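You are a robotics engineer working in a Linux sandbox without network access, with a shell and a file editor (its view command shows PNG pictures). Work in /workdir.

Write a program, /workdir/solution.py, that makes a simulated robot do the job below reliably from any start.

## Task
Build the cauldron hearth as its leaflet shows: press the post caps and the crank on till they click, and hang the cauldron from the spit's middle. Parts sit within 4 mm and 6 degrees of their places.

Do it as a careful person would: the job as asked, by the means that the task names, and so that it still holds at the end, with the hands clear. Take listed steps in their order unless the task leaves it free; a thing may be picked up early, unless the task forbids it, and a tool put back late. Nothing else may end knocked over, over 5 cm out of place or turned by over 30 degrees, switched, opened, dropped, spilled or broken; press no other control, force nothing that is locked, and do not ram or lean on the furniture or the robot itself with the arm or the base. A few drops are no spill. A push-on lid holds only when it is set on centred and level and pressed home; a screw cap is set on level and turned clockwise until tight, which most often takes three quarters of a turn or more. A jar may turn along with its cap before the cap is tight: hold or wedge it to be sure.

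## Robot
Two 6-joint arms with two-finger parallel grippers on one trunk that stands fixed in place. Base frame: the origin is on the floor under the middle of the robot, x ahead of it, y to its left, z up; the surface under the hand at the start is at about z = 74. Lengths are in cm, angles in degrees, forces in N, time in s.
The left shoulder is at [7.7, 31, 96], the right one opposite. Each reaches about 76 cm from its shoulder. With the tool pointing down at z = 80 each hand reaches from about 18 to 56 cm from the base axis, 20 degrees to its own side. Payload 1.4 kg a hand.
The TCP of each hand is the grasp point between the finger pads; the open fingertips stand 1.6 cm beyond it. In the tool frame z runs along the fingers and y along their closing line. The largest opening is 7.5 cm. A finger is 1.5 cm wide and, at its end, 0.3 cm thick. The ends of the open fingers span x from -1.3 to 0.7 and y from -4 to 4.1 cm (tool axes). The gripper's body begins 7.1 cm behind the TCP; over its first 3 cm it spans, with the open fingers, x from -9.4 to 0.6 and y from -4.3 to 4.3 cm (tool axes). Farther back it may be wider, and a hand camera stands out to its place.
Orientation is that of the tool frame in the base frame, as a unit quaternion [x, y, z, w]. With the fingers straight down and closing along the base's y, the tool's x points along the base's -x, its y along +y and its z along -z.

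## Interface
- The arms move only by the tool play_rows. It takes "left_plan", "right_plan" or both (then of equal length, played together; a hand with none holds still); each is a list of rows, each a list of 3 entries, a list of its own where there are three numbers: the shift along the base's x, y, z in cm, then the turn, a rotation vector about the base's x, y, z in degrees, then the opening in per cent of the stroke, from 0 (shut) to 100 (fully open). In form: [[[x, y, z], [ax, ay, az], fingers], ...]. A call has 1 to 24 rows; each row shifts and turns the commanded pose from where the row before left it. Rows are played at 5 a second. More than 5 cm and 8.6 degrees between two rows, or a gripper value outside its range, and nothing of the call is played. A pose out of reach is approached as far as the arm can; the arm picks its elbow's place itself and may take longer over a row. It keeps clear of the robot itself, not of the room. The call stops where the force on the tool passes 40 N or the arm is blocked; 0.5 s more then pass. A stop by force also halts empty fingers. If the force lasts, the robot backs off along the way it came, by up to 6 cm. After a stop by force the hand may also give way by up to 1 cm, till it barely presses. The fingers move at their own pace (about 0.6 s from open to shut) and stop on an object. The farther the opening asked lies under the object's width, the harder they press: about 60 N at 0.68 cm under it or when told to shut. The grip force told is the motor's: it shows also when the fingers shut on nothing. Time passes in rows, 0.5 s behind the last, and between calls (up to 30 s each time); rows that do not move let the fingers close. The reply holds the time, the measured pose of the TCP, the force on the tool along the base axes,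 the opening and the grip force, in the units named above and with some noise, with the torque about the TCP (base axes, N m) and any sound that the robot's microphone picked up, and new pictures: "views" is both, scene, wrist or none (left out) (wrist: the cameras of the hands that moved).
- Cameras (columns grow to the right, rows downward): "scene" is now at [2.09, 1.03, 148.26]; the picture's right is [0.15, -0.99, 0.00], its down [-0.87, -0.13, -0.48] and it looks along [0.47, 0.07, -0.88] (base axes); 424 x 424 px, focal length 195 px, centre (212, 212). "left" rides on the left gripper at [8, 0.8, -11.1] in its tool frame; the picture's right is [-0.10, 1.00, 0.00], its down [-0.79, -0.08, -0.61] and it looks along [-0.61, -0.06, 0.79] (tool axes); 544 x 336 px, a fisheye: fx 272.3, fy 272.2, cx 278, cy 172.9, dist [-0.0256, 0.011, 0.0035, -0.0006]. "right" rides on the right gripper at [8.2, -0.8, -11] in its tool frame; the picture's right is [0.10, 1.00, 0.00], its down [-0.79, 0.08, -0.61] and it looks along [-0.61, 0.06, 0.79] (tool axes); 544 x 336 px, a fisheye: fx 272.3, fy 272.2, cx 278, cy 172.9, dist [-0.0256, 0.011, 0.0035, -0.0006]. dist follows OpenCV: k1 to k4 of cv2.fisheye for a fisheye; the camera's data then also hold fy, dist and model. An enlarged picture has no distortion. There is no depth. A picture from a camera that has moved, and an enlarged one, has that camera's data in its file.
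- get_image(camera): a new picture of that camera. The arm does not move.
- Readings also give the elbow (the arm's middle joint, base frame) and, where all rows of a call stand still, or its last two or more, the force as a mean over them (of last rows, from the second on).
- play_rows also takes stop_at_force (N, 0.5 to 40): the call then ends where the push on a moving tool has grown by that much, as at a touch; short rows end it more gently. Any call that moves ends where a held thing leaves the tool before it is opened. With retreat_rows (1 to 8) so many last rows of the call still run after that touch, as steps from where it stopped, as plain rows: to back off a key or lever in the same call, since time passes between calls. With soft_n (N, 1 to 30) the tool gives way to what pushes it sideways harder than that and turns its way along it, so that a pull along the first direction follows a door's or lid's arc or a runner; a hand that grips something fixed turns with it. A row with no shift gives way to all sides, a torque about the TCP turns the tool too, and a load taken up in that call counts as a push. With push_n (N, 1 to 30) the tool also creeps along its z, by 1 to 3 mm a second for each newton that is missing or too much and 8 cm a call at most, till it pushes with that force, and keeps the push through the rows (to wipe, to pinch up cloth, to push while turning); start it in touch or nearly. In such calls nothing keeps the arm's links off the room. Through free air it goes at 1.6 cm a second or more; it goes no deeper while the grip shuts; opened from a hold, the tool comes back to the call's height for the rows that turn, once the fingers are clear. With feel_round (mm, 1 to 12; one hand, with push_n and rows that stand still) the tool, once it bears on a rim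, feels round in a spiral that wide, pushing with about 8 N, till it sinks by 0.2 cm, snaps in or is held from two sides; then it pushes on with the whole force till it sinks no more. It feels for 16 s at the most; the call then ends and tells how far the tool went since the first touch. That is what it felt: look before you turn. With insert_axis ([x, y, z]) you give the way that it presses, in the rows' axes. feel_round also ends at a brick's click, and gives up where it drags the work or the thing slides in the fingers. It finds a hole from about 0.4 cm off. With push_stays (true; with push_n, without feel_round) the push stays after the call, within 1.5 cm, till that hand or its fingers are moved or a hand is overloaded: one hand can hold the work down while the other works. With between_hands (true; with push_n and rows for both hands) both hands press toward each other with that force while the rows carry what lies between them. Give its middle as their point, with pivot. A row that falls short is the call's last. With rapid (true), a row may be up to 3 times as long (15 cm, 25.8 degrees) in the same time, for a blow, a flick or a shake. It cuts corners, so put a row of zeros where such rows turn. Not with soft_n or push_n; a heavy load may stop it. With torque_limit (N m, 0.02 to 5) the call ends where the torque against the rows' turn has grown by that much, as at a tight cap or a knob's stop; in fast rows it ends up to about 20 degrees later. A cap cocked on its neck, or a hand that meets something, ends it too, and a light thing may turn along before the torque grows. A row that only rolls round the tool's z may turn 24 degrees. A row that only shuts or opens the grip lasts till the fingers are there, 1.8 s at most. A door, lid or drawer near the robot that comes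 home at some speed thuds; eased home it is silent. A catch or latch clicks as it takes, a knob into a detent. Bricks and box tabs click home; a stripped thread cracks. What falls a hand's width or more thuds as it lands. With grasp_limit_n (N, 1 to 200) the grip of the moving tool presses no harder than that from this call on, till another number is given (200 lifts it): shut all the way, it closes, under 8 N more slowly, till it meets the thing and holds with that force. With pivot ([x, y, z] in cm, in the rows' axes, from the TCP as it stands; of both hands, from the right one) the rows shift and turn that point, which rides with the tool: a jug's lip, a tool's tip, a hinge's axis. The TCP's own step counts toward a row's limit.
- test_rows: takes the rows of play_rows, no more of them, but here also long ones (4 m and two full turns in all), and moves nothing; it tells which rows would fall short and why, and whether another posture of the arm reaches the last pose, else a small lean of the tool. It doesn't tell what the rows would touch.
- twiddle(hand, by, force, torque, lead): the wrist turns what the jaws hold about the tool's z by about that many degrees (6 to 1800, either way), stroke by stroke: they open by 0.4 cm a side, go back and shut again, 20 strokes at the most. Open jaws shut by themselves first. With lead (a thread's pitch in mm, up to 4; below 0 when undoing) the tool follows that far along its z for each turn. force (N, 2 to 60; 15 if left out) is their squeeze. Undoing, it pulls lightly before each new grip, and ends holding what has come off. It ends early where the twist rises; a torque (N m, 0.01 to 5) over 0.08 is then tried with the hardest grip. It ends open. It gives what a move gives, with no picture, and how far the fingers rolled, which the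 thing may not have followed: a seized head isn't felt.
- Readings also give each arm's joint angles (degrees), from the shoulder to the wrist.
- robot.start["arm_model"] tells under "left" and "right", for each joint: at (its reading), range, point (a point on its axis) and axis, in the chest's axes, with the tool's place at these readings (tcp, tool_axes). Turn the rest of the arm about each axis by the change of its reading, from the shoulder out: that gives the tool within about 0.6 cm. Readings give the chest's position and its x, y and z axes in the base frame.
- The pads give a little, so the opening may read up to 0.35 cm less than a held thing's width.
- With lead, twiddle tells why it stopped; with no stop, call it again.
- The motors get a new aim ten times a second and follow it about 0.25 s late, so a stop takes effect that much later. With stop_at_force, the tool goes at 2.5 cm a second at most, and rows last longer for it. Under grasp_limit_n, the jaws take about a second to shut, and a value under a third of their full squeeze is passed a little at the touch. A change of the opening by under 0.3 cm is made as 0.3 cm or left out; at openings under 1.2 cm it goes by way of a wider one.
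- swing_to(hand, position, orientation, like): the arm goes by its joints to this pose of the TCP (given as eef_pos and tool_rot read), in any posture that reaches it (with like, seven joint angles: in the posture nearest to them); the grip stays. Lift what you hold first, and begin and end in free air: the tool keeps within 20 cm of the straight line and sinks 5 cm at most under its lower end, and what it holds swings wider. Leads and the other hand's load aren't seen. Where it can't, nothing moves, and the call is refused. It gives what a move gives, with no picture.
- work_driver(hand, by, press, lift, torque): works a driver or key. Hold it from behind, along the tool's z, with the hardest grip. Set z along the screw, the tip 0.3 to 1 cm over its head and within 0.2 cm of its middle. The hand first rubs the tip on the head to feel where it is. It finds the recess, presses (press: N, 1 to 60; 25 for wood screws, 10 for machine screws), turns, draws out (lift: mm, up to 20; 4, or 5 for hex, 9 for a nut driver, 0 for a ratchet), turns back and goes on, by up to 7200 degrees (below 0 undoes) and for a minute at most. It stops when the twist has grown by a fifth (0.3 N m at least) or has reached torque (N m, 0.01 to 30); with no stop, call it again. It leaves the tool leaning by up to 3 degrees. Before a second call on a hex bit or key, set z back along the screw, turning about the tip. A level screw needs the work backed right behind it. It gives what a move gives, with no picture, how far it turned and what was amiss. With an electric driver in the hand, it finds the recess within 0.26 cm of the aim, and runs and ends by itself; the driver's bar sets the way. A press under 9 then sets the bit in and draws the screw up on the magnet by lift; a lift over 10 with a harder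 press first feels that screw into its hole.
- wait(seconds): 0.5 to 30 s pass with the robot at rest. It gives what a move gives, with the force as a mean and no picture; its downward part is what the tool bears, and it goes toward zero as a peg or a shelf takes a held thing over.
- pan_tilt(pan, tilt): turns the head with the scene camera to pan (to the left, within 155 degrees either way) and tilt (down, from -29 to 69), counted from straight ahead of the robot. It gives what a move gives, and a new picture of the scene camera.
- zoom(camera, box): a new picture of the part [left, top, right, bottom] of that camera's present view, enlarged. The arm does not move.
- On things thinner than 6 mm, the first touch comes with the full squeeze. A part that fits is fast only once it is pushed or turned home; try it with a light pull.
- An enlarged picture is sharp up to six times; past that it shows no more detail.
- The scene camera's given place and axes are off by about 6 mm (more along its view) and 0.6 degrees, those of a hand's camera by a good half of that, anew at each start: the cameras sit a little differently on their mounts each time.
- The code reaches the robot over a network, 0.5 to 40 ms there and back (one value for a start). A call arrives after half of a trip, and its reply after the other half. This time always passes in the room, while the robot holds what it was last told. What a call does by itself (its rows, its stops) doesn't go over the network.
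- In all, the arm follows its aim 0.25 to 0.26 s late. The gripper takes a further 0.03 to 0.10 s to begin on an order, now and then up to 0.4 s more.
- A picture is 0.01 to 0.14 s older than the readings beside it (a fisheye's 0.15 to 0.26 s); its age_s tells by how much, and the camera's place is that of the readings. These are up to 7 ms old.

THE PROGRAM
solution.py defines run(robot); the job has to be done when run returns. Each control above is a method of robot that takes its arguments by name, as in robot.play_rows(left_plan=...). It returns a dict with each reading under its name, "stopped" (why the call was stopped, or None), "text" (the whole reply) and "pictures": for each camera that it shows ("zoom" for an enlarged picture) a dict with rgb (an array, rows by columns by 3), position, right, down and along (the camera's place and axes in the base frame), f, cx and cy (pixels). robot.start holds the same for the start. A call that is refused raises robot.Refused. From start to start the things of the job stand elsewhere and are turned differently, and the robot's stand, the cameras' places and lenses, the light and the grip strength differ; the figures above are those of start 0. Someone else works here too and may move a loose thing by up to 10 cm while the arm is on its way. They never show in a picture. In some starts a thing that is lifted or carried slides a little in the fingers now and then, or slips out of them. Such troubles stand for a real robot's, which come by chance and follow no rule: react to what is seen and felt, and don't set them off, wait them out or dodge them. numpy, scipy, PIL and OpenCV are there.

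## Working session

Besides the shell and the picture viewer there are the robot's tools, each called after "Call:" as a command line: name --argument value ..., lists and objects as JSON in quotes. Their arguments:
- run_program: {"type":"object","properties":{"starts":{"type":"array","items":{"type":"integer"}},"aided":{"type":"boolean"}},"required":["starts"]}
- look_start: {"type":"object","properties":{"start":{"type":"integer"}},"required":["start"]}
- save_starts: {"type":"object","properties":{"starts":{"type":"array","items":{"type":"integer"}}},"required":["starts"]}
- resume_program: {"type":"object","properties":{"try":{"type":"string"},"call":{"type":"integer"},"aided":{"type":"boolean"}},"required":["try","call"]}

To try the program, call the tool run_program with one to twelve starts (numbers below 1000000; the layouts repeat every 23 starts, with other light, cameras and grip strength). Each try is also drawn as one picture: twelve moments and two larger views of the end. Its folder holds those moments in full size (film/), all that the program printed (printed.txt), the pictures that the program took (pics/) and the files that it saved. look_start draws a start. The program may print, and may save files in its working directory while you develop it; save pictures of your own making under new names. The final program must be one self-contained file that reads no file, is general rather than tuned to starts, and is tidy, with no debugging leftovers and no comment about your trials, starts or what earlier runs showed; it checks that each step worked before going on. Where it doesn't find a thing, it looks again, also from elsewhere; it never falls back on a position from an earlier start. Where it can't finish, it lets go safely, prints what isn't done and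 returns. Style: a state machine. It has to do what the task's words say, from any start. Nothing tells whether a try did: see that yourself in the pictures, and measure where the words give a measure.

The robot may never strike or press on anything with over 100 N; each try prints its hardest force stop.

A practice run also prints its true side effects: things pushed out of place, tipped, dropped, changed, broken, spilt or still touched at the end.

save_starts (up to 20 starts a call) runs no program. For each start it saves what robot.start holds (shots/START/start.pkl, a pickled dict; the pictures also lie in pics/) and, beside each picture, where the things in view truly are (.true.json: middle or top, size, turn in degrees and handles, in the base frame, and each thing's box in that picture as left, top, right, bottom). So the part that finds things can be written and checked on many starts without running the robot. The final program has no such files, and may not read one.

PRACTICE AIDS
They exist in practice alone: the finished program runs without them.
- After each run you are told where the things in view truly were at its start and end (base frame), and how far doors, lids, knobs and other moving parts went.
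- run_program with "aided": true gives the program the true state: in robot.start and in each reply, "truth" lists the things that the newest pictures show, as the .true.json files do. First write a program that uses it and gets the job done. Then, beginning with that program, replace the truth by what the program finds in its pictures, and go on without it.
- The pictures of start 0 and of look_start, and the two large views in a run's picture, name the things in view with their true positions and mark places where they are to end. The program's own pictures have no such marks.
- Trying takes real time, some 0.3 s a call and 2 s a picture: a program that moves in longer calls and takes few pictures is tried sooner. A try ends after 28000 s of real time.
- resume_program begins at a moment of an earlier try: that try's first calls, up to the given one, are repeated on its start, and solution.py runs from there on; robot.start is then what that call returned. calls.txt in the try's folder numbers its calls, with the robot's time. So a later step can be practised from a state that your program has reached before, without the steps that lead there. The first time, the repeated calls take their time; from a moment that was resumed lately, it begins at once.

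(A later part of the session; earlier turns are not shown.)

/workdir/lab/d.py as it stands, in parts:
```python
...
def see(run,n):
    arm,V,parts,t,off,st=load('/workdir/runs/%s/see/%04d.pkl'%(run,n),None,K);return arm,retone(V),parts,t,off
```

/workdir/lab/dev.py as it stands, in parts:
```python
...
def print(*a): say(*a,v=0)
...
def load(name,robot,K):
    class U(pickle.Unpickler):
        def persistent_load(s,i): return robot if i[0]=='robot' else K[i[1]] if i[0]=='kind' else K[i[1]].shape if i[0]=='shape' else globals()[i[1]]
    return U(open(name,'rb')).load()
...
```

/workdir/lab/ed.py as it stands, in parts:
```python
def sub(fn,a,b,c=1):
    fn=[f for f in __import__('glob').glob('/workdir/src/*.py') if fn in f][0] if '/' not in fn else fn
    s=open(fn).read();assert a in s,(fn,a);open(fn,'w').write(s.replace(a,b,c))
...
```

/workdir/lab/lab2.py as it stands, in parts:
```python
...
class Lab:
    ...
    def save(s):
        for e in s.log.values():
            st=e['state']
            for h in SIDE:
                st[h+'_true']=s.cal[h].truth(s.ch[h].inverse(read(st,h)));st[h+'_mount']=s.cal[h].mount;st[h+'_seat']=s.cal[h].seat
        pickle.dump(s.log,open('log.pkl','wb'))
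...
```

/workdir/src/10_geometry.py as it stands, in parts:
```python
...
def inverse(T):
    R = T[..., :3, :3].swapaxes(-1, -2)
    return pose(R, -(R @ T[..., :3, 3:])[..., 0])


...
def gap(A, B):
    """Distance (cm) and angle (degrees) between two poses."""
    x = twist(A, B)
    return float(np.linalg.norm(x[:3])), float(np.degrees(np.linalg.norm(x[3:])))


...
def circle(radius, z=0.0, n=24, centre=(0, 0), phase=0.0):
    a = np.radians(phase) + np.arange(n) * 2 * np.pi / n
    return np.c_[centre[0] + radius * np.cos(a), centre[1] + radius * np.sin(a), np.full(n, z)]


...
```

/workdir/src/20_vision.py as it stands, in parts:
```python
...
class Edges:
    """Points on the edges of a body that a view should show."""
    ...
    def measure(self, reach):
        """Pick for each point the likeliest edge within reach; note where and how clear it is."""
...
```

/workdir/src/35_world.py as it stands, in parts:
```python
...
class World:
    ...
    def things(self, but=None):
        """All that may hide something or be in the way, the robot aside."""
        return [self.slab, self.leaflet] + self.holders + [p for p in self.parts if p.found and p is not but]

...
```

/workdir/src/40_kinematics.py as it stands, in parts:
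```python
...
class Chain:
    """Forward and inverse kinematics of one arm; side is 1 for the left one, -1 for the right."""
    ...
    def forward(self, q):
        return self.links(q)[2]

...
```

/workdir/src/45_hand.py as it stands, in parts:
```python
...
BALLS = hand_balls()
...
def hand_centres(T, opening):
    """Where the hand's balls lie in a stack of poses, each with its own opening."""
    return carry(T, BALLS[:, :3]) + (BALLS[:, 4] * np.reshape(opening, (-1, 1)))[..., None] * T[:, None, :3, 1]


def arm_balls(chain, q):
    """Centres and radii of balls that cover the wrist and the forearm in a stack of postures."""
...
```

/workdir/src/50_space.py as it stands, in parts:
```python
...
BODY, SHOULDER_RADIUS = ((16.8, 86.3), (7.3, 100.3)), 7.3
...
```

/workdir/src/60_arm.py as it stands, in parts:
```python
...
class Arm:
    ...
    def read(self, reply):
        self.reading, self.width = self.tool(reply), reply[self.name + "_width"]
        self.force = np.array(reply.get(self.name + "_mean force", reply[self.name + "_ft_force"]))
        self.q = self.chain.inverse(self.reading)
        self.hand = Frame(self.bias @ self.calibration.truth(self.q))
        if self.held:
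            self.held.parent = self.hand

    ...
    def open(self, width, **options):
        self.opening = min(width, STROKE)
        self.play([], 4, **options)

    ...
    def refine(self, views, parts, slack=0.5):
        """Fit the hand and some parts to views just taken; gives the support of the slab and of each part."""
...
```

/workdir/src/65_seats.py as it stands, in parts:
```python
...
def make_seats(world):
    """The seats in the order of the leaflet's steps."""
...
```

```bash
cd /workdir; cat lab/d.py; cat lab/ed.py; cat lab/s.py; cat lab/e11.py; python3 - <<'E'
import pickle,collections,re
L=pickle.load(open('runs/030_start7/body.pkl','rb'))
c=collections.Counter(re.sub(r'[-\d.]+','#',t)[:200] for q,t in L)
for k,v in c.most_common(12): print(v,k)
E
```

```text
exec(open('/workdir/lab/v.py').read())
import os;os.chdir('/tmp')
_src=open('/workdir/lab/dev.py').read()
exec(_src[:_src.index('def wrap(')].replace('def draw(','def ddraw(').replace('(draw(v,E))','(ddraw(v,E))'))
exec(_src[_src.index('def load(name'):_src.index("@wrap(Finder,'inspect')")])
K=make_kinds()
def retone(V):
    for v in V: v.tone=np.log(cv2.GaussianBlur(v.rgb.astype(np.float32),(0,0),0.8)+14)@TINTS.T
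    return V
def over(views,bodies,world,size=400):
    out=[]
    for v in views:
        E=[Edges(v,b,world.things()) for b in bodies]
        for e in E:
            if len(e): e.measure(3)
        out.append(ddraw(v,E,size))
    return out
import json
def mosaic(run,first=0):
    F=sorted(glob.glob(run+'/pics/*zoom.png'),key=lambda f:int(f.split('/')[-1].split('_')[0]))[first:first+6]
    c=json.load(open(F[0][:-3]+'json'));I=[np.array(Image.open(f).convert('RGB')) for f in F]
    c['rgb']=np.vstack([np.hstack(I[:3]),np.hstack(I[3:])]);return View('scene',c,Frame(camera_pose(c)))
def truth0(layout): return json.load(open(f'/workdir/shots/{layout}/pics/000_scene.true.json'))['things']
def pic(run,call):
    Z=[int(l.split()[0]) for l in open(run+'/calls.txt') if l.strip().endswith('zoom')]
    f=sorted(glob.glob(run+'/pics/*zoom.png'),key=lambda f:int(f.split('/')[-1].split('_')[0]))[Z.index(call)]
    c=json.load(open(f[:-3]+'json'));c['rgb']=np.array(Image.open(f).convert('RGB'));return c
def hview(run,call,arm):
    v=View(arm.name,pic(run,call),Frame(arm.calibration.mount,arm.hand),arm.screens(0.1)+arm.other.screens(0.4));v.doubt=arm.calibration.doubt(arm.q);return v
def see(run,n):
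    arm,V,parts,t,off,st=load('/workdir/runs/%s/see/%04d.pkl'%(run,n),None,K);return arm,retone(V),parts,t,off
def sub(fn,a,b,c=1):
    fn=[f for f in __import__('glob').glob('/workdir/src/*.py') if fn in f][0] if '/' not in fn else fn
    s=open(fn).read();assert a in s,(fn,a);open(fn,'w').write(s.replace(a,b,c))
def cut(fn,a,b,new):
    fn=[f for f in __import__('glob').glob('/workdir/src/*.py') if fn in f][0] if '/' not in fn else fn
    s=open(fn).read();i=s.index(a);j=s.index(b,i) if b else len(s);open(fn,'w').write(s[:i]+new+s[j:])
import sys
exec(open('/workdir/lab/v.py').read())
r=sys.argv[1];fs=[]
for n in sys.argv[3:]: fs+=sorted(glob.glob(f'{r}/dbg/{int(n):04d}_*.jpg'))
sheet([np.array(Image.open(f)) for f in fs],'/tmp/o.png',int(sys.argv[2]))
def run(robot):
    import pickle
    W=World(make_kinds());A=[Arm(robot,W,n) for n in('left','right')];A[0].other,A[1].other=A[1],A[0]
    for a in A: a.park()
    a=A[1];rng=np.random.default_rng(1);out=[]
    T=pose(np.array([aim(rng.uniform(-150,150),rng.uniform(-30,100),rng.uniform(-60,60)) for _ in range(60000)]),rng.uniform((18,-45,75),(45,25,108),(60000,3)))
    q=a.chain.inverse(T);ok=leeway(q)>3;T,q=T[ok],q[ok]
    sp=Space(a,[W.slab,W.leaflet]+W.holders+W.parts[1:],alone=True);ok=sp.room(T,q,7.5,1)>0;T,q=T[ok],q[ok]
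    L,S=arm_balls(a.chain,q);C=np.concatenate([hand_centres(T,7.5),L[:,:-3]],1);R=np.r_[BALLS[:,3],S[:-3]]
    near=(np.hypot(C[...,0],np.maximum(np.abs(C[...,1])-12,0))-R).min(1)<19;T,q=T[near],q[near];print(len(T))
    for t,qq in list(zip(T,q))[:1300]:
        way=a.chain.forward(np.linspace(a.q,qq,3)[1:]);rows=[];c=a.command
        for U in way: x=twist(U,c);c=U;rows.append([x[:3].tolist(),np.degrees(x[3:]).tolist(),100])
        try: out.append((qq,robot.test_rows(right_plan=rows)['text']))
        except robot.Refused as e: out.append((qq,'refused '+str(e)))
    pickle.dump(out,open('body.pkl','wb'))
1297 every row is in reach
3 right hand would fall short: row # (row #: the arm would meet the other arm; short by # cm and # degrees; no clear posture reaches the last pose from here; it does with the tool turned by [#, #, #] de
```

```bash
cd /workdir; ls runs/028_start27 | head -20; grep -n -i "reach\|body\|setback\|leant\|blocked" runs/028_start27/full.txt | cut -c1-330 | head -40
```

```text
calls.txt
ck
dbg
film
film.png
full.txt
loc
log.pkl
pics
printed.txt
see
solution.py
96:152 setback: the ring doesn't sit right
99:152 setback: no grip suits the ring
196:306 setback: the ring isn't to be found
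202:322 > the left forearm leant on something, up to 6 N
203:323 > the left forearm leant on something, up to 5 N
205:325 > the right forearm leant on something, up to 5 N
225:373 setback: stopped in row 10 (left hand): the force on the tool passed its limit at 50 N (the readings are from after the stop); the commanded pose is now the measured one
228:374 setback: stopped in row 10 (left hand): the force on the tool passed its limit at 44 N (the readings are from after the stop); the commanded pose is now the measured one
242:387 setback: no way leads there
246:389 setback: no way leads there
248:389 setback: no way leads there
250:389 setback: no way leads there
254:391 setback: stopped in row 18 (left hand): the force on the tool passed its limit at 40 N (the readings are from after the stop); the commanded pose is now the measured one
257:392 setback: stopped in row 5 (left hand): the force on the tool passed its limit at 48 N (the readings are from after the stop); the commanded pose is now the measured one
260:393 setback: stopped in row 6 (left hand): the force on the tool passed its limit at 47 N (the readings are from after the stop); the commanded pose is now the measured one
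```

```bash
cd /workdir; grep -n -i "body" runs/028_start27/*.txt | cut -c1-400 | head; python3 - <<'E'
import pickle,numpy as np
np.set_printoptions(precision=1,suppress=True,linewidth=190)
L=pickle.load(open('runs/030_start7/body.pkl','rb'))
Q=np.array([q for q,t in L]);print(Q.min(0),Q.max(0))
d=np.abs(Q-[58,14,129,39,110,-7])[:,:5].max(1)
for i in np.argsort(d)[:8]: print(Q[i],L[i][1][:50])
E
```

```text
[ -90.1  -69.6   33.6  -84.3    6.4 -114.4] [ 96.4  72.5 169.3  85.  174.4 114.9]
[ 51.5  17.5 128.8  31.3 106.9 -41.1] every row is in reach
[ 53.2   4.6 121.9  42.5 110.9  18.3] every row is in reach
[ 50.4   8.1 125.4  29.2 112.3  62.6] every row is in reach
[ 57.3   7.2 130.8  32.3  99.5 -18.8] every row is in reach
[ 47.1  12.9 123.6  45.2  99.1  86.2] every row is in reach
[ 58.7   3.8 122.9  47.9 121.6  59.7] every row is in reach
[ 49.4  14.9 117.4  37.9 106.5 -52.1] every row is in reach
[ 51.2   2.4 125.3  42.7  98.7  34.4] every row is in reach
```

```bash
cd /workdir; ls runs | tail -5; grep -rn -i "would meet" runs/029*/*.txt | cut -c1-700 | head -5; cat lab/e10.py 2>/dev/null | head -30
```

```text
028_start27
028_start28
028_start32
029_start27
030_start7
runs/029_start27/printed.txt:10:right hand out of reach, approached as far as the arm can: row 12 (row 12: the arm would meet the robot's body; short by 0.7 cm and 6.0 degrees)
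def run(robot):
    L=Lab(robot,(43.3,2));h='right';rng=np.random.default_rng(0)
    try: print('read',len(open('/workdir/NOTES.md').read()))
    except Exception as e: print('noread',e)
    for a in SIDE: L.park(a)
    ch=L.ch[h]
    def test(T):
        q0,q1=L.q(h),ch.inverse(T);P=read(L.state,h);rows=[]
        for t in np.arange(1,9)/8:
            U=ch.forward(q0+(q1-q0)*t);x=twist(U,P);P=U;rows.append([x[:3].tolist(),np.degrees(x[3:]).tolist(),100])
        try: return robot.test_rows(right_plan=rows)['text']
        except robot.Refused as e: return 'REF '+str(e)
    out=[];t=time.time()
    while len(out)<700:
        T=pose(aim(rng.uniform(-120,120),rng.uniform(-30,95),rng.uniform(-40,40)),[rng.uniform(16,40),rng.uniform(-40,20),rng.uniform(76,108)])
        q=ch.inverse(T)
        if leeway(q)<3: continue
        c,r=arm_balls(ch,q[None]);x=min((c[0,:,0]-r)[:7].min(),(hand_centres(T[None],7.5)[0,:,0]-BALLS[:,3]).min())
        if x>19 or (hand_centres(T[None],7.5)[0,:,2]-BALLS[:,3]).min()<74: continue
        out.append((q,test(T)))
    pickle.dump(out,open('body.pkl','wb'))
```

```bash
cd /workdir; cat runs/029_start27/printed.txt | cut -c1-300 | head -30; cat runs/029_start27/full.txt | cut -c1-200| tail; python3 - <<'E'
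exec(open('/workdir/lab/d.py').read())
L=pickle.load(open('/workdir/runs/028_start27/log.pkl','rb'))
ch={'left':Chain(1),'right':Chain(-1)}
for n,a,st,q,c,F,tq,w in L:
    d=gap(c,ch[a].forward(q))
    if d[0]>2.2 or d[1]>7: print(n,a,st,q.round(),ch[a].inverse(c).round(),np.array(d),F)
E
```

```text
time: 116.5
right_eef_pos: [23.26, -13.94, 83.11]
right_tool_rot: [-0.532, 0.829, -0.163, 0.059]
right_ft_force: [1.6, 0.0, 0.5]
right_torque: [-0.02, -0.01, -0.02]
right_width: 7.51
right_grasp_force: 0.0
right_joint angles: [58.1, 13.7, 0.0, 129.0, 39.3, 109.9, -7.0]
right_elbow: [10.4, -23.0, 121.6]
right hand out of reach, approached as far as the arm can: row 12 (row 12: the arm would meet the robot's body; short by 0.7 cm and 6.0 degrees)
right joints allow a turn about the tool's z of: [130.0, 0.0]
['stopped', 'text', 'time', 'chest position', 'chest axes', 'head pan, tilt', 'pictures', 'arm_model']
0 20 left calibrate [37. 46. 70. 74. 100. 31.] [55. 40. 76. 68. 124. -31.] [5.49 81.42] [-1.5 1.6 -0.3]
0 31 left calibrate [ 1. 6. 111. 55. 93. -50.] [-27. 4. 94. 88. 90. -8.] [15.26 70.45] [-1.1 -0.1 -1.5]
0 37 right calibrate [61. 43. 72. 51. 117. 17.] [57. 52. 54. 65. 118. 77.] [4.43 61.68] [-1.1 -1.9 -0.4]
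0 50 right calibrate [44. 53. 49. 73. 84. -15.] [32. 55. 45. 76. 58. -85.] [6.49 62.78] [-1. -0.4 -0.6]
0 57 right inspect [58. 14. 129. 39. 110. -7.] [65. 14. 131. 36. 119. 8.] [1.71 14.1] [0.5 0.5 1.]
0 59 right inspect [51. 19. 120. 35. 115. -10.] [56. 19. 123. 29. 124. 3.] [1.69 13.86] [-0.58 -0.92 0.37]
0 61 right inspect [30. 35. 93. 73. 88. -95.] [31. 29. 101. 62. 83. -84.] [1.71 13.31] [-1.03 -0.19 -0.08]
0 63 right inspect [-7. 19. 92. 79. 86. -47.] [-29. -5. 104. 72. 90. 2.] [10.72 73.11] [2.8 0.2 1.]
0 64 right inspect [-34. 3. 97. 78. 81. -13.] [-29. -5. 104. 72. 90. 2.] [1.56 13.85] [1.09 -0.44 0.79]
0 79 left inspect [-25. 48. 74. 51. 70. -44.] [-27. 50. 72. 57. 58. -102.] [2.28 54.62] [0.6 0.1 1.4]
0 87 left pick [-12. 22. 114. 47. 88. -30.] [-3. 8. 136. 40. 71. -82.] [8.91 62.74] [2.9 -0.3 -0.5]
0 121 left pick [-20. 23. 96. 47. 93. 6.] [-17. 53. 73. 41. 95. 9.] [14.85 0.61] [-1. -0.9 -0.5]
0 132 left carry [1. 24. 95. 47. 93. 5.] [29. 42. 78. 46. 90. -2.] [22.26 36.03] [0.2 0.9 -0.3]
0 175 right choose [28. 33. 82. 49. 70. 32.] [33. 33. 80. 51. 81. 45.] [1.66 13.36] [-2.21 -0.94 -0.52]
0 177 right choose [36. 34. 78. 54. 95. 97.] [39. 43. 62. 71. 97. 110.] [1.63 13.75] [-0.06 -0.44 -0.22]
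0 179 right choose [-23. 14. 82. 88. 85. 6.] [-28. 3. 90. 90. 94. 4.] [7.19 8.43] [1. -0.8 0.]
0 182 right choose [-27. 5. 93. 84. 88. -2.] [-34. -6. 100. 85. 96. -5.] [6.94 9.01] [1.45 -0.51 0.91]
0 194 right choose [2. 45. 61. 55. 75. 6.] [2. 29. 84. 49. 83. 9.] [6.65 8.31] [-1.76 -0.21 -0.37]
0 196 right choose [24. 26. 103. 20. 122. 73.] [27. 16. 110. 33. 125. 84.] [6.94 8.76] [0.77 0.24 0.09]
0 198 right choose [34. 28. 102. 15. 108. 89.] [36. 18. 109. 28. 110. 97.] [6.92 8.97] [-1.22 -0.98 -0.15]
0 200 right choose [27. 32. 92. 31. 82. -6.] [27. 16. 112. 28. 76. -76.] [4.96 70.37] [2.3 1.8 0.5]
0 201 right choose [26. 37. 82. 46. 75. -82.] [27. 16. 112. 28. 76. -76.] [6.84 8.6] [-0.38 -0.23 0. ]
0 203 right choose [39. 44. 69. 54. 76. -75.] [43. 23. 101. 35. 80. -66.] [6.76 9.08] [1.51 1.11 0.33]
0 205 right choose [35. 29. 102. 15. 79. 12.] [40. 9. 130. -1. 98. 82.] [5.97 67.32] [0.8 1.2 -0.2]
0 206 right choose [35. 23. 123. -15. 92. 75.] [40. 9. 130. -1. 98. 82.] [6.98 8.77] [1.08 0.26 0.02]
0 208 right choose [-21. -6. 109. 78. 85. 2.] [-28. -17. 114. 83. 93. -2.] [6.91 8.46] [0.47 -0.05 -0.15]
0 211 right choose [-27. -3. 102. 82. 87. -4.] [-34. -14. 108. 85. 96. -8.] [7. 9.05] [-0.48 0.53 -0.94]
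0 216 left choose [-1. 28. 80. 63. 93. 28.] [14. 36. 86. 49. 120. 84.] [10.37 48.69] [0.5 -0.2 1.3]
0 220 right choose [35. 10. 111. 53. 112. 57.] [41. 3. 118. 64. 116. 70.] [6.89 9.32] [0.13 -0.34 0.68]
0 222 right choose [ 1. 35. 91. 32. 105. 80.] [-2. 26. 99. 40. 105. 83.] [6.77 8.91] [-1.26 0.28 0.07]
0 224 right choose [-14. 49. 71. 44. 55. 12.] [-17. 36. 89. 43. 62. 11.] [6.99 8.52] [-1.68 0.75 0.07]
0 226 right choose [-10. 3. 148. 27. 47. -34.] [-18. -23. 162. 39. 53. -39.] [7.42 8.21] [0.1 0.1 -0.3]
0 228 right choose [-28. -9. 107. 84. 86. -4.] [-38. -21. 112. 88. 95. -12.] [7.55 8.64] [-0.09 0.16 -0.44]
0 231 right choose [-30. -4. 101. 84. 88. -7.] [-40. -15. 107. 86. 96. -15.] [7.57 8.58] [-0.61 0.74 -0.65]
0 247 right choose [-18. 34. 75. 50. 77. 5.] [-21. 20. 92. 47. 83. 4.] [7.17 7.81] [-2.19 0.6 -0.57]
0 249 right choose [ 7. 51. 49. 69. 125. 84.] [ 6. 39. 68. 72. 126. 90.] [7.47 8.46] [-1.99 -0.48 -0.62]
0 251 right choose [-26. -2. 107. 78. 84. -0.] [-35. -14. 116. 82. 92. -7.] [7.8 7.91] [0.96 -0.11 0.56]
0 254 right choose [-29. -2. 103. 81. 87. -5.] [-38. -13. 111. 83. 95. -12.] [7.76 8.31] [-0.39 0.25 -0.73]
0 258 right choose [-22. 27. 90. 64. 70. -42.] [-27. 10. 110. 56. 75. -44.] [7.36 8.02] [-1.36 0.68 -0.18]
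0 260 right choose [14. 39. 77. 45. 72. -3.] [16. 21. 102. 37. 81. 2.] [7.45 8.5] [-0.95 -0.17 -0.21]
0 262 right choose [26. 36. 83. 44. 107. 66.] [30. 25. 95. 51. 111. 74.] [7.66 8.12] [1.34 0.63 -0.06]
0 264 right choose [10. 25. 94. 57. 110. 54.] [10. 14. 108. 62. 115. 59.] [7.64 8.43] [1.05 0.16 -0.06]
0 266 right choose [22. 16. 109. 41. 98. 45.] [26. 5. 120. 48. 104. 52.] [7.39 7.61] [1.45 0.42 -0.02]
0 268 right choose [ 2. 34. 88. 70. 58. -62.] [ 0. 13. 114. 58. 61. -58.] [7.35 7.85] [-1.13 0.27 0.07]
0 270 right choose [27. 39. 78. 57. 75. -48.] [31. 17. 108. 41. 82. -41.] [7.36 9.14] [0.42 -0.21 -0.63]
0 272 right choose [35. 39. 77. 47. 108. 39.] [41. 28. 92. 51. 116. 49.] [7.43 8.39] [0.67 0.3 0.21]
0 274 right choose [31. 38. 90. 20. 69. 38.] [36. 25. 106. 21. 77. 43.] [7.39 8.34] [-0.91 -0.31 0.36]
0 276 right choose [32. 53. 56. 63. 63. -45.] [38. 33. 86. 55. 64. -92.] [6.39 51.1] [2.3 1. -0.3]
0 277 right choose [ 35. 66. 30. 82. 65. -100.] [38. 33. 86. 55. 64. -92.] [9.97 4.85] [-2.15 -0.89 -0.92]
0 279 right choose [ 35. 66. 29. 82. 65. -100.] [-28. -26. 139. 64. 92. -1.] [50.37 163.45] [-0.1 0.1 -0.7]
0 280 right choose [44. 18. 119. 26. 79. -19.] [-28. -26. 139. 64. 92. -1.] [34.76 92.78] [1.65 1.14 -0.46]
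0 283 right choose [61. -3. 123. 42. 91. 49.] [-74. -38. 127. 96. 98. 4.] [34.57 92.58] [0.17 -0.21 -0.78]
0 287 right choose [54. 12. 120. 42. 82. 27.] [-64. -31. 146. 88. 126. -4.] [38.99 91.15] [2.3 2.4 0.1]
0 289 right choose [70. 6. 140. -4. 112. 45.] [-140. -42. 149. 97. 97. -77.] [34.2 84.32] [-1.1 -0.6 0.3]
0 291 right choose [67. 5. 140. 3. 103. 46.] [-22. -55. 111. 80. 88. 87.] [42.53 117.91] [-0.2 2.3 -0.4]
0 292 right choose [54. 16. 101. 42. 151. 53.] [-22. -55. 111. 80. 88. 87.] [33.55 99.53] [-0.3 -0.9 -0.5]
0 295 right choose [48. 25. 92. 74. 156. 72.] [-73. -45. 112. 57. 125. 49.] [52.66 103.18] [0.2 0.9 -1.5]
0 296 right choose [45. 28. 90. 88. 156. 82.] [-73. -45. 112. 57. 125. 49.] [49.61 100.8] [-0.3 -0.5 -0.9]
0 299 right choose [45. 27. 90. 87. 156. 81.] [-119. -34. 120. 55. 166. -6.] [57.61 140.04] [-0.2 -2.4 -0.7]
0 300 right choose [45. 27. 90. 88. 155. 82.] [-119. -34. 120. 55. 166. -6.] [57.4 139.14] [-2. -1.4 0.4]
0 303 right choose [41. 12. 126. 9. 173. 15.] [-166. 4. 140. -166. 155. 120.] [56.86 139.99] [1.6 2.9 -1.5]
0 304 right choose [42. 31. 87. 88. 162. 85.] [-166. 4. 140. -166. 155. 120.] [56.17 155.82] [-0.8 -1.3 -0.4]
0 308 right choose [42. 30. 86. 88. 162. 86.] [150. 22. 147. -176. 111. 63.] [56.71 131.06] [-0.4 -0.7 -0.7]
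0 309 right choose [42. 30. 86. 88. 162. 86.] [150. 22. 147. -176. 111. 63.] [56.84 131.57] [0.1 -1.2 -0.3]
0 316 right choose [41. 29. 88. 84. 162. 82.] [106. 44. 153. 173. 67. 6.] [51.71 156.35] [-1. -2.5 -1.8]
0 317 right choose [41. 30. 87. 87. 162. 85.] [106. 44. 153. 173. 67. 6.] [51.76 156.06] [-0.5 -0.6 0.3]
0 320 right choose [41. 31. 86. 87. 161. 87.] [62. 67. 156. 161. 24. -51.] [38.94 170.59] [0.1 0.5 0.]
0 321 right choose [41. 31. 86. 87. 161. 87.] [62. 67. 156. 161. 24. -51.] [39.12 170.33] [0.3 1.2 -0.6]
0 322 left choose [33. 29. 97. 55. 95. 57.] [49. 29. 94. 62. 120. 87.] [3.25 29.73] [1.2 2. -0.4]
0 323 left choose [33. 29. 97. 55. 95. 57.] [49. 29. 94. 62. 120. 87.] [3.25 29.73] [0.33 1.21 -0.04]
0 325 left choose [4. 35. 78. 88. 90. 21.] [-18. 5. 92. 92. 106. 10.] [19.91 17.26] [-2.4 1.1 -0.8]
0 326 right choose [42. 29. 87. 85. 160. 82.] [18. 36. 160. 25. 20. 71.] [33.25 152.14] [0.4 1.1 1.3]
0 327 right choose [40. 33. 85. 88. 162. 92.] [18. 36. 160. 25. 20. 71.] [34.08 151.94] [0.6 0.7 -0.3]
0 334 left choose [4. 35. 78. 87. 90. 22.] [-36. -14. 101. 92. 106. -8.] [29.51 20.55] [-2. 0.5 -0.5]
0 335 right choose [40. 33. 83. 88. 161. 88.] [24. 25. 158. 74. 53. 96.] [40.87 127.58] [-1.6 -3. -0.9]
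0 337 left choose [4. 36. 77. 88. 90. 22.] [-55. -32. 111. 92. 106. -26.] [36.15 24.6] [-0.2 -0.2 0.5]
0 338 right choose [40. 33. 83. 87. 161. 88.] [-5. 22. 180. 80. 89. 92.] [50.31 135.72] [-0.4 0.6 0.3]
0 340 left choose [4. 37. 76. 88. 90. 22.] [-74. -51. 122. 92. 106. -44.] [39.8 28.16] [-0.7 0.1 0.6]
0 341 right choose [40. 39. 80. 87. 162. 95.] [-36. 12. 167. 119. 157. -16.] [51.84 170.33] [-0.9 -1.5 -0.4]
0 342 right choose [-4. 24. 79. 61. 91. 34.] [-36. 12. 167. 119. 157. -16.] [50.08 151.82] [-0.68 -0.07 -0.44]
0 344 left choose [4. 38. 75. 88. 90. 21.] [88. -53. 134. 125. 73. 119.] [40.87 31.41] [-1.3 0. 0.6]
0 345 right choose [-11. 47. 49. 87. 74. 30.] [-21. 5. 178. 118. 165. -111.] [49.4 154.69] [-1. 0.8 -0.6]
0 346 right choose [-11. 47. 49. 87. 73. 30.] [-21. 5. 178. 118. 165. -111.] [49.41 154.93] [-1.1 -0.1 0.2]
0 348 left choose [2. 37. 74. 88. 90. 18.] [69. -46. 148. 113. 73. 101.] [41.25 36.04] [-0.1 0.2 -1.1]
0 349 right choose [26. -3. 109. 35. 146. 32.] [164. -152. 177. 28. 44. 149.] [49.27 155.81] [0.96 0.55 0.22]
0 351 left choose [2. 44. 74. 88. 86. 21.] [52. -39. 161. 100. 73. 85.] [41.35 36.39] [0. -0.09 0.4]
0 352 right choose [-6. 23. 79. 70. 84. 39.] [-33. -95. 165. 35. 169. 27.] [43.84 116.02] [-1.7 -0.2 -1.]
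0 353 right choose [-12. 45. 54. 87. 68. 28.] [-33. -95. 165. 35. 169. 27.] [46.25 133.59] [-0.9 -0.4 0.3]
0 355 left choose [1. 45. 75. 88. 85. 22.] [35. -24. 175. 83. 70. 68.] [43.97 40.31] [-0.3 -0.3 0.4]
0 356 right choose [-8. 45. 51. 66. 64. 3.] [ 3. -103. 161. 58. 175. 73.] [46.27 133.59] [-2.54 0.68 -0.73]
0 358 right choose [30. -20. 149. 34. 99. 95.] [144. 40. 179. -143. 15. 49.] [46.27 134.12] [1.03 0.53 0. ]
0 359 left choose [4. 41. 74. 87. 97. 22.] [76. -32. 170. 131. 65. 105.] [47.36 81.41] [0.1 -0.3 -0.1]
0 361 right choose [12. 0. 151. 10. 58. 117.] [107. -162. 178. 71. 9. -13.] [45.6 131.25] [0.6 0.7 0.8]
0 362 left choose [18. 14. 119. 25. 151. 20.] [97. -32. 171. 145. 53. 164.] [47.37 81.57] [0.98 -0.37 -0.27]
0 364 left choose [7. 50. 71. 74. 94. 24.] [45. 1. 165. 96. 97. 107.] [46.9 80.78] [-1.77 0.04 -0.06]
0 365 right choose [-14. 37. 62. 63. 82. 60.] [-33. 17. 120. 127. 153. -163.] [45.35 130.79] [-2.73 0.91 -0.76]
0 367 right choose [-15. 38. 148. -33. 27. 118.] [-70. 30. 155. 69. 148. 113.] [45.05 125.22] [1. -0.1 1.1]
0 368 left choose [ 7. 28. 108. 25. 124. -3.] [81. 7. 179. 91. 87. 144.] [47.43 81.79] [1.07 -0.4 -0.31]
0 370 right choose [-15. 17. 139. 21. 42. 92.] [-80. 85. 124. 31. 111. 37.] [39.9 48.5] [0.2 0.3 1.1]
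0 371 right choose [-15. 38. 149. -34. 27. 118.] [-80. 85. 124. 31. 111. 37.] [40.07 58.62] [0. -0.4 2.]
0 372 left choose [10. 28. 115. 15. 125. 4.] [ 82. 13. 152. 92. 113. -158.] [32.4 98.] [2.8 -1. 0.3]
0 373 left choose [16. 51. 126. -79. 122. -22.] [ 82. 13. 152. 92. 113. -158.] [44.05 83.96] [-2.4 1. 3.2]
0 374 left choose [12. 48. 130. -80. 114. -10.] [38. 40. 170. 48. 112. 119.] [58.72 105.85] [-1.8 0.6 2.2]
0 375 left choose [ 4. 46. 133. -80. 103. 6.] [38. 40. 170. 48. 112. 118.] [58.21 111.4] [-7.5 -6.3 32.4]
0 376 left choose [ 3. 47. 133. -80. 101. 10.] [38. 40. 170. 48. 112. 118.] [58.05 112.13] [-6. -5.1 32.9]
0 377 left choose [ 2. 47. 133. -80. 101. 11.] [38. 40. 170. 48. 112. 118.] [57.87 111.37] [-9.2 -3.1 34.8]
0 378 right choose [-18. 12. 132. 41. 42. 102.] [ 90. -206. 86. -105. 106. 141.] [57.48 67.24] [-1.9 1.3 1.3]
0 379 right choose [-15. 40. 149. -36. 26. 117.] [ 90. -206. 86. -105. 106. 141.] [51.54 57.98] [-1.5 -0.7 0.7]
0 386 right choose [-38. 19. 114. 88. 42. 97.] [80. 129. 56. -36. 144. 65.] [71.02 176.27] [-0.5 1.9 -0.1]
0 387 right choose [-15. 15. 144. 3. 37. 117.] [80. 129. 56. -36. 144. 65.] [59.76 147.24] [-0.1 -0.1 1.]
0 388 right choose [-12. 12. 143. 3. 44. 118.] [70. 120. 28. 11. 174. -11.] [41.47 146.06] [-0.1 -0.4 0.6]
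0 389 right choose [19. 15. 75. 60. 128. 104.] [70. 120. 28. 11. 174. -11.] [59.59 147.82] [-1.27 -0.92 -0.91]
0 390 left finish [-36. 7. 122. 2. 63. -39.] [21. 87. 143. -24. 119. 107.] [53.78 98.8] [0.8 0.7 0.1]
0 391 left finish [-18. 41. 149. -79. 79. 4.] [21. 87. 143. -24. 119. 107.] [42.56 87.76] [0.5 -0.9 1.5]
0 392 left finish [-18. 41. 149. -79. 79. 4.] [21. 88. 143. -24. 119. 107.] [42.75 87.29] [-0.4 -0.1 2.5]
0 393 left finish [-18. 41. 149. -79. 81. 4.] [21. 88. 143. -24. 119. 107.] [42.69 86.12] [0.1 0.2 1.9]cat: runs/029_start27/full.txt: No such file or directory
```

```bash
cd /workdir; python3 - <<'E'
exec(open('/workdir/lab/d.py').read())
ch=Chain(-1)
def bodyroom(q):
    T=ch.forward(q);L,S=arm_balls(ch,q);C=np.concatenate([hand_centres(T,7.5),L[:,:-3]],1);R=np.r_[BALLS[:,3],S[:-3]]
    x,y,z=np.moveaxis(C,-1,0);out=[]
    for front,top in BODY:
        d=np.hypot(np.maximum(x-front,0),np.maximum(z-top,0))-R;out.append((d.min(1),d.argmin(1)))
    return out,C,R
a=np.array([58,14,129,39,110,-7.]);b=np.array([65,14,131,36,119,8.])
q=np.linspace(a,b,4);o,C,R=bodyroom(q);print(o,len(BALLS));print(C[:,o[0][1][0]],C[:,o[0][1][-1]])
L=pickle.load(open('/workdir/runs/030_start7/body.pkl','rb'));Q=np.array([q for q,t in L]);o,C,R=bodyroom(Q);print(np.percentile(o[0][0],[0,1,5,10,50]),np.percentile(o[1][0],[0,1,5,10,50]))
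import glob
for f in glob.glob('/workdir/runs/*/body.pkl'):
    L=pickle.load(open(f,'rb'));Q=np.array([q for q,t in L]);bad=np.array(['body' in t for q,t in L]);o,C,R=bodyroom(Q);m=np.minimum(o[0][0],o[1][0])
    print(f,len(L),bad.sum(),np.sort(m[bad])[-8:] if bad.any() else '',np.sort(m[~bad])[:5])
E
```

```text
0 [(array([-0.29, -0.66, -1.01, -1.3]), array([149, 149, 149, 149])), (array([5.85, 5.06, 3.94, 2.79]), array([189, 189, 181, 181]))] 185
0 [[17.81 -10.38 86.18] [17.43 -9.77 85.76] [17.09 -9.17 85.37] [16.76 -8.55 85.02]] [[17.81 -10.38 86.18] [17.43 -9.77 85.76] [17.09 -9.17 85.37] [16.76 -8.55 85.02]]
0 [0.02 0.19 0.7 1.65 8.13] [0.01 0.39 1.63 2.64 7.85]
0 /workdir/runs/015_start7/body.pkl 700 139 [0.37 0.45 0.46 0.51 0.79 2.02 3.21 3.53] [-3.8 -3.73 -3.68 -2.79 -2.22]
0 /workdir/runs/030_start7/body.pkl 1300 0 [0.01 0.02 0.02 0.02 0.05]
```

```bash
cd /workdir; grep -v "^[0-9]* \(at\|cal\|guess\|other\|- \)" runs/028_start32/full.txt | awk '$1>=85 && $1<=175' | cut -c1-170 | head -60
```

```text
85 inspect ring True [0.71 0.64] [62.5 45.3 74.8] e [0.12 0.13 0.14] tilt 1.6/0 ray 14.1%
85 plan flame left w 3.50 pad [-0.1 0. 1.8] z [0.3 -0.1 -0.9] off 4.50
88 see flame [0. 0.76] h 0.00 p 0.00 0.4 e [-0.09 0.07 0.04] tilt 1.9/0 ray -0.6%
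90 see flame [0. 0.8] h 0.02 p 0.02 0.4 e [-0.1 0.06 0.05] tilt 1.9/0 ray -0.8%
96 see flame [0. 0.84] h 0.00 p 0.13 1.0 e [-0.06 0.1 0.01] tilt 1.5/1 ray -0.6%
99 see flame [0.78 0.68] h 0.13 p 0.07 1.2 e [0.1 0.06 0.03] tilt 1.0/1 ray 0.2%
102 see flame [0.83 0.79] h 0.06 p 0.00 0.2 e [0.06 0.02 -0.03] tilt 0.2/2 ray 0.4%
106 see flame [0.85 0.79] h 0.02 p 0.02 0.4 e [0.07 0.03 0.03] tilt 0.5/2 ray 0.1%
111 see flame [0.89 0.87] h 0.04 p 0.02 2.1 e [0. 0.07 0.05] tilt 2.0/2 ray -0.4%
116 see flame [0.91 0.92] h 0.07 p 0.08 0.2 e [-0.24 0.17 0.22] tilt 0.3/0 ray -2.1%
116 miss [0.12 0.28 0.26]
116 setback: the flame doesn't sit right
116 plan flame left w 3.50 pad [-0.1 0. 1.8] z [0.3 -0.1 -0.9] off 4.50
119 see flame [0.88 0.91] h 0.15 p 0.09 0.4 e [-0.33 0.08 0.25] tilt 0.1/0 ray -2.3%
121 see flame [0.93 0.88] h 0.16 p 0.05 0.0 e [-0.33 0.12 0.22] tilt 0.1/0 ray -2.6%
127 see flame [0.27 0.81] h 0.29 p 0.03 0.8 e [-0.54 0.12 0.02] tilt 0.4/0 ray -3.2%
132 see flame [0.87 0.91] h 0.35 p 0.37 0.4 e [-0.29 0.12 0.32] tilt 0.1/0 ray -2.5%
132 miss [0.22 0.31 0.1]
132 setback: the flame doesn't sit right
132 plan flame left w 3.50 pad [-0.1 0. 1.8] z [0.1 -0.3 -0.9] off 4.50
135 see flame [0.94 0.94] h 0.08 p 0.07 0.3 e [-0. 0.28 0.2] tilt 0.1/0 ray -1.8%
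137 see flame [0.92 0.94] h 0.25 p 0.03 0.2 e [0. 0.3 0.17] tilt 0.2/0 ray -2.1%
143 see flame [0.9 0.82] h 0.01 p 0.15 0.4 e [0. 0.1 0.08] tilt 0.2/1 ray -0.9%
148 see flame [0.92 0.95] h 0.24 p 0.20 0.1 e [-0.05 0.28 0.23] tilt 0.2/0 ray -2.1%
148 miss [0.13 0.27 0.18]
148 placed flame miss [0.13 0.27 0.18] true off [0. -0. -0.1] 178s
148 plan ring left w 5.75 pad [-0.2 0. 1.3] z [0.5 0.2 -0.9] off 3.00
152 see ring [0. 0.87] h 0.01 p 0.02 0.2 e [-0.02 0.38 0.21] tilt 0.7/0 ray -0.0%
154 see ring [0. 0.86] h 0.05 p 0.03 0.1 e [-0. 0.4 0.2] tilt 0.6/0 ray 0.1%
161 see ring [0. 0.86] h 0.00 p 0.03 0.2 e [0. 0.3 0.26] tilt 0.7/0 ray -0.2%
164 see ring [0.88 0.77] h 0.14 p 0.01 0.2 e [0.06 -0.01 0.04] tilt 0.5/0 ray 0.2%
167 see ring [0.86 0.85] h 0.09 p 0.01 0.2 e [0.1 -0.01 0. ] tilt 0.6/1 ray 0.6%
171 see ring [0.9 0.83] h 0.12 p 0.01 0.1 e [0.04 0.01 0.01] tilt 0.2/0 ray 0.1%
```

```bash
cd /workdir; cat > lab/ray.py <<'E'
import sys,re,collections,numpy as np
S=collections.defaultdict(list)
for r in sys.argv[1:]:
    pend=[]
    for l in open(r+'/full.txt'):
        m=re.match(r'\d+ see (.*?) \[([-\d. ]+)\].* e \[([-\d. ]+)\].*ray ([-\d.]+)%',l)
        if m: pend.append((m[1],[float(x) for x in m[2].split()],[float(x) for x in m[3].split()],float(m[4])))
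        m=re.match(r'\d+ (?:- (\w+)|placed|setback)',l)
        if m:
            for k,s,e,ray in pend:
                if s[0]>0.6 and s[1]>0.6: S[k,m[1] or 'check'].append((ray,s[1],np.linalg.norm(e)))
            pend=[]
for k in sorted(S):
    a=np.array(S[k]);print('%-12s %-8s n%2d ray %5.1f +-%.1f sup %.2f e %.2f'%(*k,len(a),np.median(a[:,0]),a[:,0].std(),a[:,1].mean(),np.median(a[:,2])))
E
python3 lab/ray.py runs/028_start* | awk '$2=="check"||$2=="insert"||$3=="check"||$3=="insert"'; python3 - <<'E'
import json
for t in json.load(open('/workdir/shots/3/pics/000_scene.true.json'))['things']: print(t['name'],t.get('size'),end='; ')
E
```

```text
big gear     check    n 3 ray  -1.0 +-0.5 sup 0.79 e 0.21
big gear     insert   n 9 ray  -0.5 +-0.3 sup 0.83 e 0.13
cap          check    n 1 ray  -0.1 +-0.0 sup 0.88 e 0.13
cap          insert   n 2 ray  -0.9 +-1.2 sup 0.80 e 0.19
crank        check    n 4 ray   0.6 +-0.5 sup 0.84 e 0.14
crank        insert   n 9 ray   0.8 +-0.3 sup 0.85 e 0.16
flame        check    n11 ray  -1.6 +-0.5 sup 0.93 e 0.37
flame        insert   n14 ray   0.2 +-0.3 sup 0.78 e 0.08
little gear  check    n 1 ray  -0.4 +-0.0 sup 0.87 e 0.13
little gear  insert   n 3 ray   0.4 +-0.2 sup 0.88 e 0.13
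log          check    n16 ray  -0.8 +-1.3 sup 0.92 e 0.20
log          insert   n27 ray   0.5 +-0.6 sup 0.96 e 0.10
post         check    n 6 ray  -0.2 +-0.2 sup 0.96 e 0.08
post         insert   n18 ray  -0.3 +-0.4 sup 0.95 e 0.15
pumpkin      check    n 3 ray   0.8 +-0.2 sup 0.65 e 0.16
pumpkin      insert   n12 ray   1.1 +-0.4 sup 0.78 e 0.18
ring         check    n 4 ray   0.2 +-0.2 sup 0.76 e 0.09
ring         insert   n12 ray   0.2 +-0.2 sup 0.81 e 0.07
spit         check    n 3 ray   0.4 +-0.2 sup 0.85 e 0.08
spit         insert   n 9 ray  -0.2 +-0.8 sup 0.83 e 0.07
toadstool    check    n 3 ray   0.3 +-0.1 sup 0.92 e 0.08
toadstool    insert   n 9 ray   0.2 +-0.2 sup 0.91 e 0.11
flame light [3.5, 3.5, 3.8]; fire ring [5.9, 5.9, 1.4]; forked post [1.2, 2.0, 16.2]; forked post [1.2, 2.0, 16.2]; spit bar [1.6, 1.6, 22.2]; big spit gear [5.0, 5.0, 0.8]; little spit gear [3.5, 3.5, 0.8]; hook cauldron [5.7, 5.6, 10.1]; fire log [1.4, 1.4, 5.4]; fire log [1.4, 1.4, 5.4]; fire log [1.4, 1.4, 5.4]; little pumpkin [3.4, 3.4, 4.7]; little toadstool [2.7, 2.7, 5.0]; post cap [2.0, 2.8, 2.3]; post cap [2.0, 2.8, 2.3]; spit crank [4.4, 1.6, 4.0]; 
```

```bash
cd /workdir; cat > /tmp/t.py <<'E'
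exec(open('/workdir/lab/d.py').read())
ims=[]
for run,n in (('028_start32',116),('028_start32',132)):
    arm,V,parts,t,off=see(run,n);v=V[0];W=arm.world
    p=parts[0];st=[s for s in make_seats(W)][0];p.T=st.T
    arm.refine(V,[p]);e=Edges(v,p,W.things());e.measure(3)
    im=cv2.resize(v.rgb,None,fx=1.6,fy=1.6,interpolation=cv2.INTER_CUBIC)
    for q in e.pixels[::2]: cv2.circle(im,tuple(np.round(((q+.5)*1.6-.5)*16).astype(int)),14,(255,0,255),-1,cv2.LINE_AA,4)
    ims.append(im)
Image.fromarray(np.hstack(ims)).save('/tmp/o.png');print(im.shape)
E
python3 /tmp/t.py
```

```text
0 (870, 870, 3)
```

View /tmp/o.png

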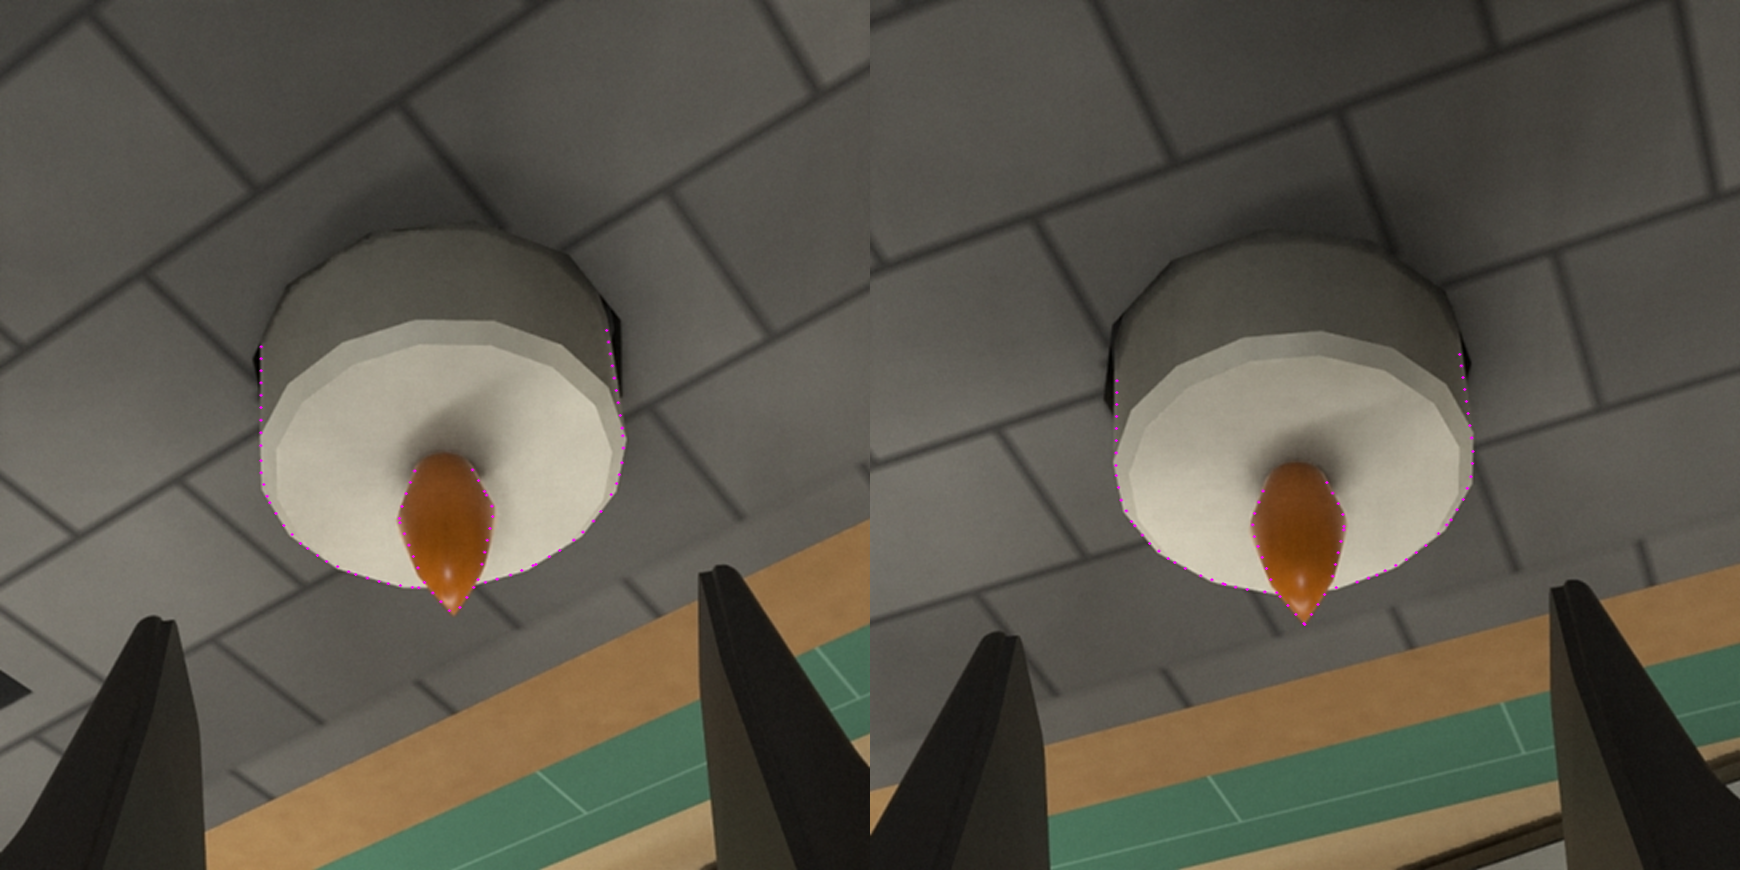

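```bash
cd /workdir; for s in 28 23; do echo == $s; grep -v "^[0-9]* \(at\|cal\|guess\|other\|- \)" runs/028_start$s/full.txt | grep -B2 "setback" | grep -v "^--" | grep -v flame | cut -c1-150; done
```

```text
== 28
121 miss [0.16 0.31 0.21]
139 miss [0.2 0.28 0.08]
157 miss [-0.24 0.91 0.71]
253 see log [0.99 0.95] h 0.10 p 0.11 0.4 e [-0.08 -0.13 0. ] tilt 90.3/90 ray -0.2%
255 see log [0.92 0.05] h 0.50 p 0.03 0.0 e [-0.08 -0.1 0.01] tilt 90.3/90 ray -0.3%
255 setback: the log isn't where it was
326 see log [0.9 0.98 1. 0.96] h 0.16 p 0.24 1.0 e [-0.1 -0. 0.1] tilt 90.3/90 ray -0.8%
326 miss [-0.01 0.36 0.75]
326 setback: the log doesn't sit right
344 see log [0.91 0.71 0.92 0.75] h 0.06 p 0.18 0.5 e [0.37 0.15 -0.17] tilt 90.5/90 ray 2.3%
344 miss [-0.18 0.49 1.5]
344 setback: the log doesn't sit right
== 23
226 see log [0.87 0.45 0.82] h 0.03 p 0.15 0.2 e [1.23 0.26 0.12] tilt 89.9/90 ray 3.4%
226 miss [0.12 1.32 1.38]
226 setback: the log doesn't sit right
226 plan log left w 5.40 pad [-0.1 0.3 -0.] z [0.1 0. -1.] off 3.00
229 see log [0.83 0.36] h 0.15 p 0.17 0.8 e [1.26 0.26 0.16] tilt 90.9/90 ray 3.2%
229 setback: the log isn't where it was
250 see log [0.89 0.97 0.99] h 0.19 p 0.27 0.4 e [-0.07 0.05 0.07] tilt 90.7/90 ray -0.6%
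250 miss [0.07 0.33 0.69]
250 setback: the log doesn't sit right
667 see little gear [0. 0.89] h 0.03 p 0.02 0.4 e [-0.11 -0.13 0.01] tilt 90.5/90 ray -0.3%
669 see little gear [0. 0.92] h 0.21 p 0.11 0.4 e [-0.05 -0.05 0.06] tilt 90.5/90 ray -0.4%
673 setback: the fingers missed the little gear
680 plan little gear right w 3.44 pad [0.3 0. 0.6] z [0. 0.6 -0.8] off 3.00
683 see little gear [0.91 0.87] h 0.09 p 0.10 0.4 e [-0.11 -0.07 0.03] tilt 89.4/90 ray -0.4%
683 setback: a pose is out of reach
860 see log [0.9 0.88] h 0.06 p 0.12 0.9 e [1.43 -0.13 0.03] tilt 90.4/90 ray 2.8%
862 see log [0.85 0.93] h 0.12 p 0.13 1.2 e [1.45 -0.19 0.04] tilt 90.5/90 ray 0.0%
862 setback: the log isn't in its place
899 inspect log False [-0.56 0.08] [61.4 -8.3 75.6] e [18.26 -16.25 -2.21] tilt 83.2/90 ray 29.8%
909 inspect log True [0.18 0.62] [49.6 7.4 78.] e [6.41 -0.55 0.16] tilt 87.1/90 ray 5.7%
909 setback: no grip suits the log
1058 inspect log False [-0.49 0.11] [38.1 -5.3 77.] e [-3.63 -13.42 -0.83] tilt 90.0/90 ray 15.1%
1062 inspect log False [-0.31 0.08] [37. -3. 77.6] e [-4.72 -11.1 -0.15] tilt 113.6/90 ray 11.4%
1075 setback: the log isn't to be found
1096 inspect log True [0.25 0.65] [43.1 8.1 78.] e [1.32 -0.01 0.21] tilt 91.6/90 ray 2.5%
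1096 setback: no grip suits the log
1101 inspect log True [0.26 0.74] [43.1 8.1 78.] e [1.35 -0.06 0.23] tilt 91.5/90 ray 0.3%
1101 setback: no grip suits the log
1106 inspect log True [0.27 0.75] [43.1 8.1 78.] e [1.37 -0.01 0.16] tilt 91.1/90 ray 2.7%
1106 setback: no grip suits the log
1111 inspect log True [0.25 0.73] [43.1 8. 78.] e [1.35 -0.08 0.16] tilt 91.0/90 ray 0.5%
1111 setback: no grip suits the log
1116 inspect log True [0.28 0.73] [43.1 8. 78.] e [1.35 -0.09 0.21] tilt 91.3/90 ray 2.5%
1116 setback: no grip suits the log
```

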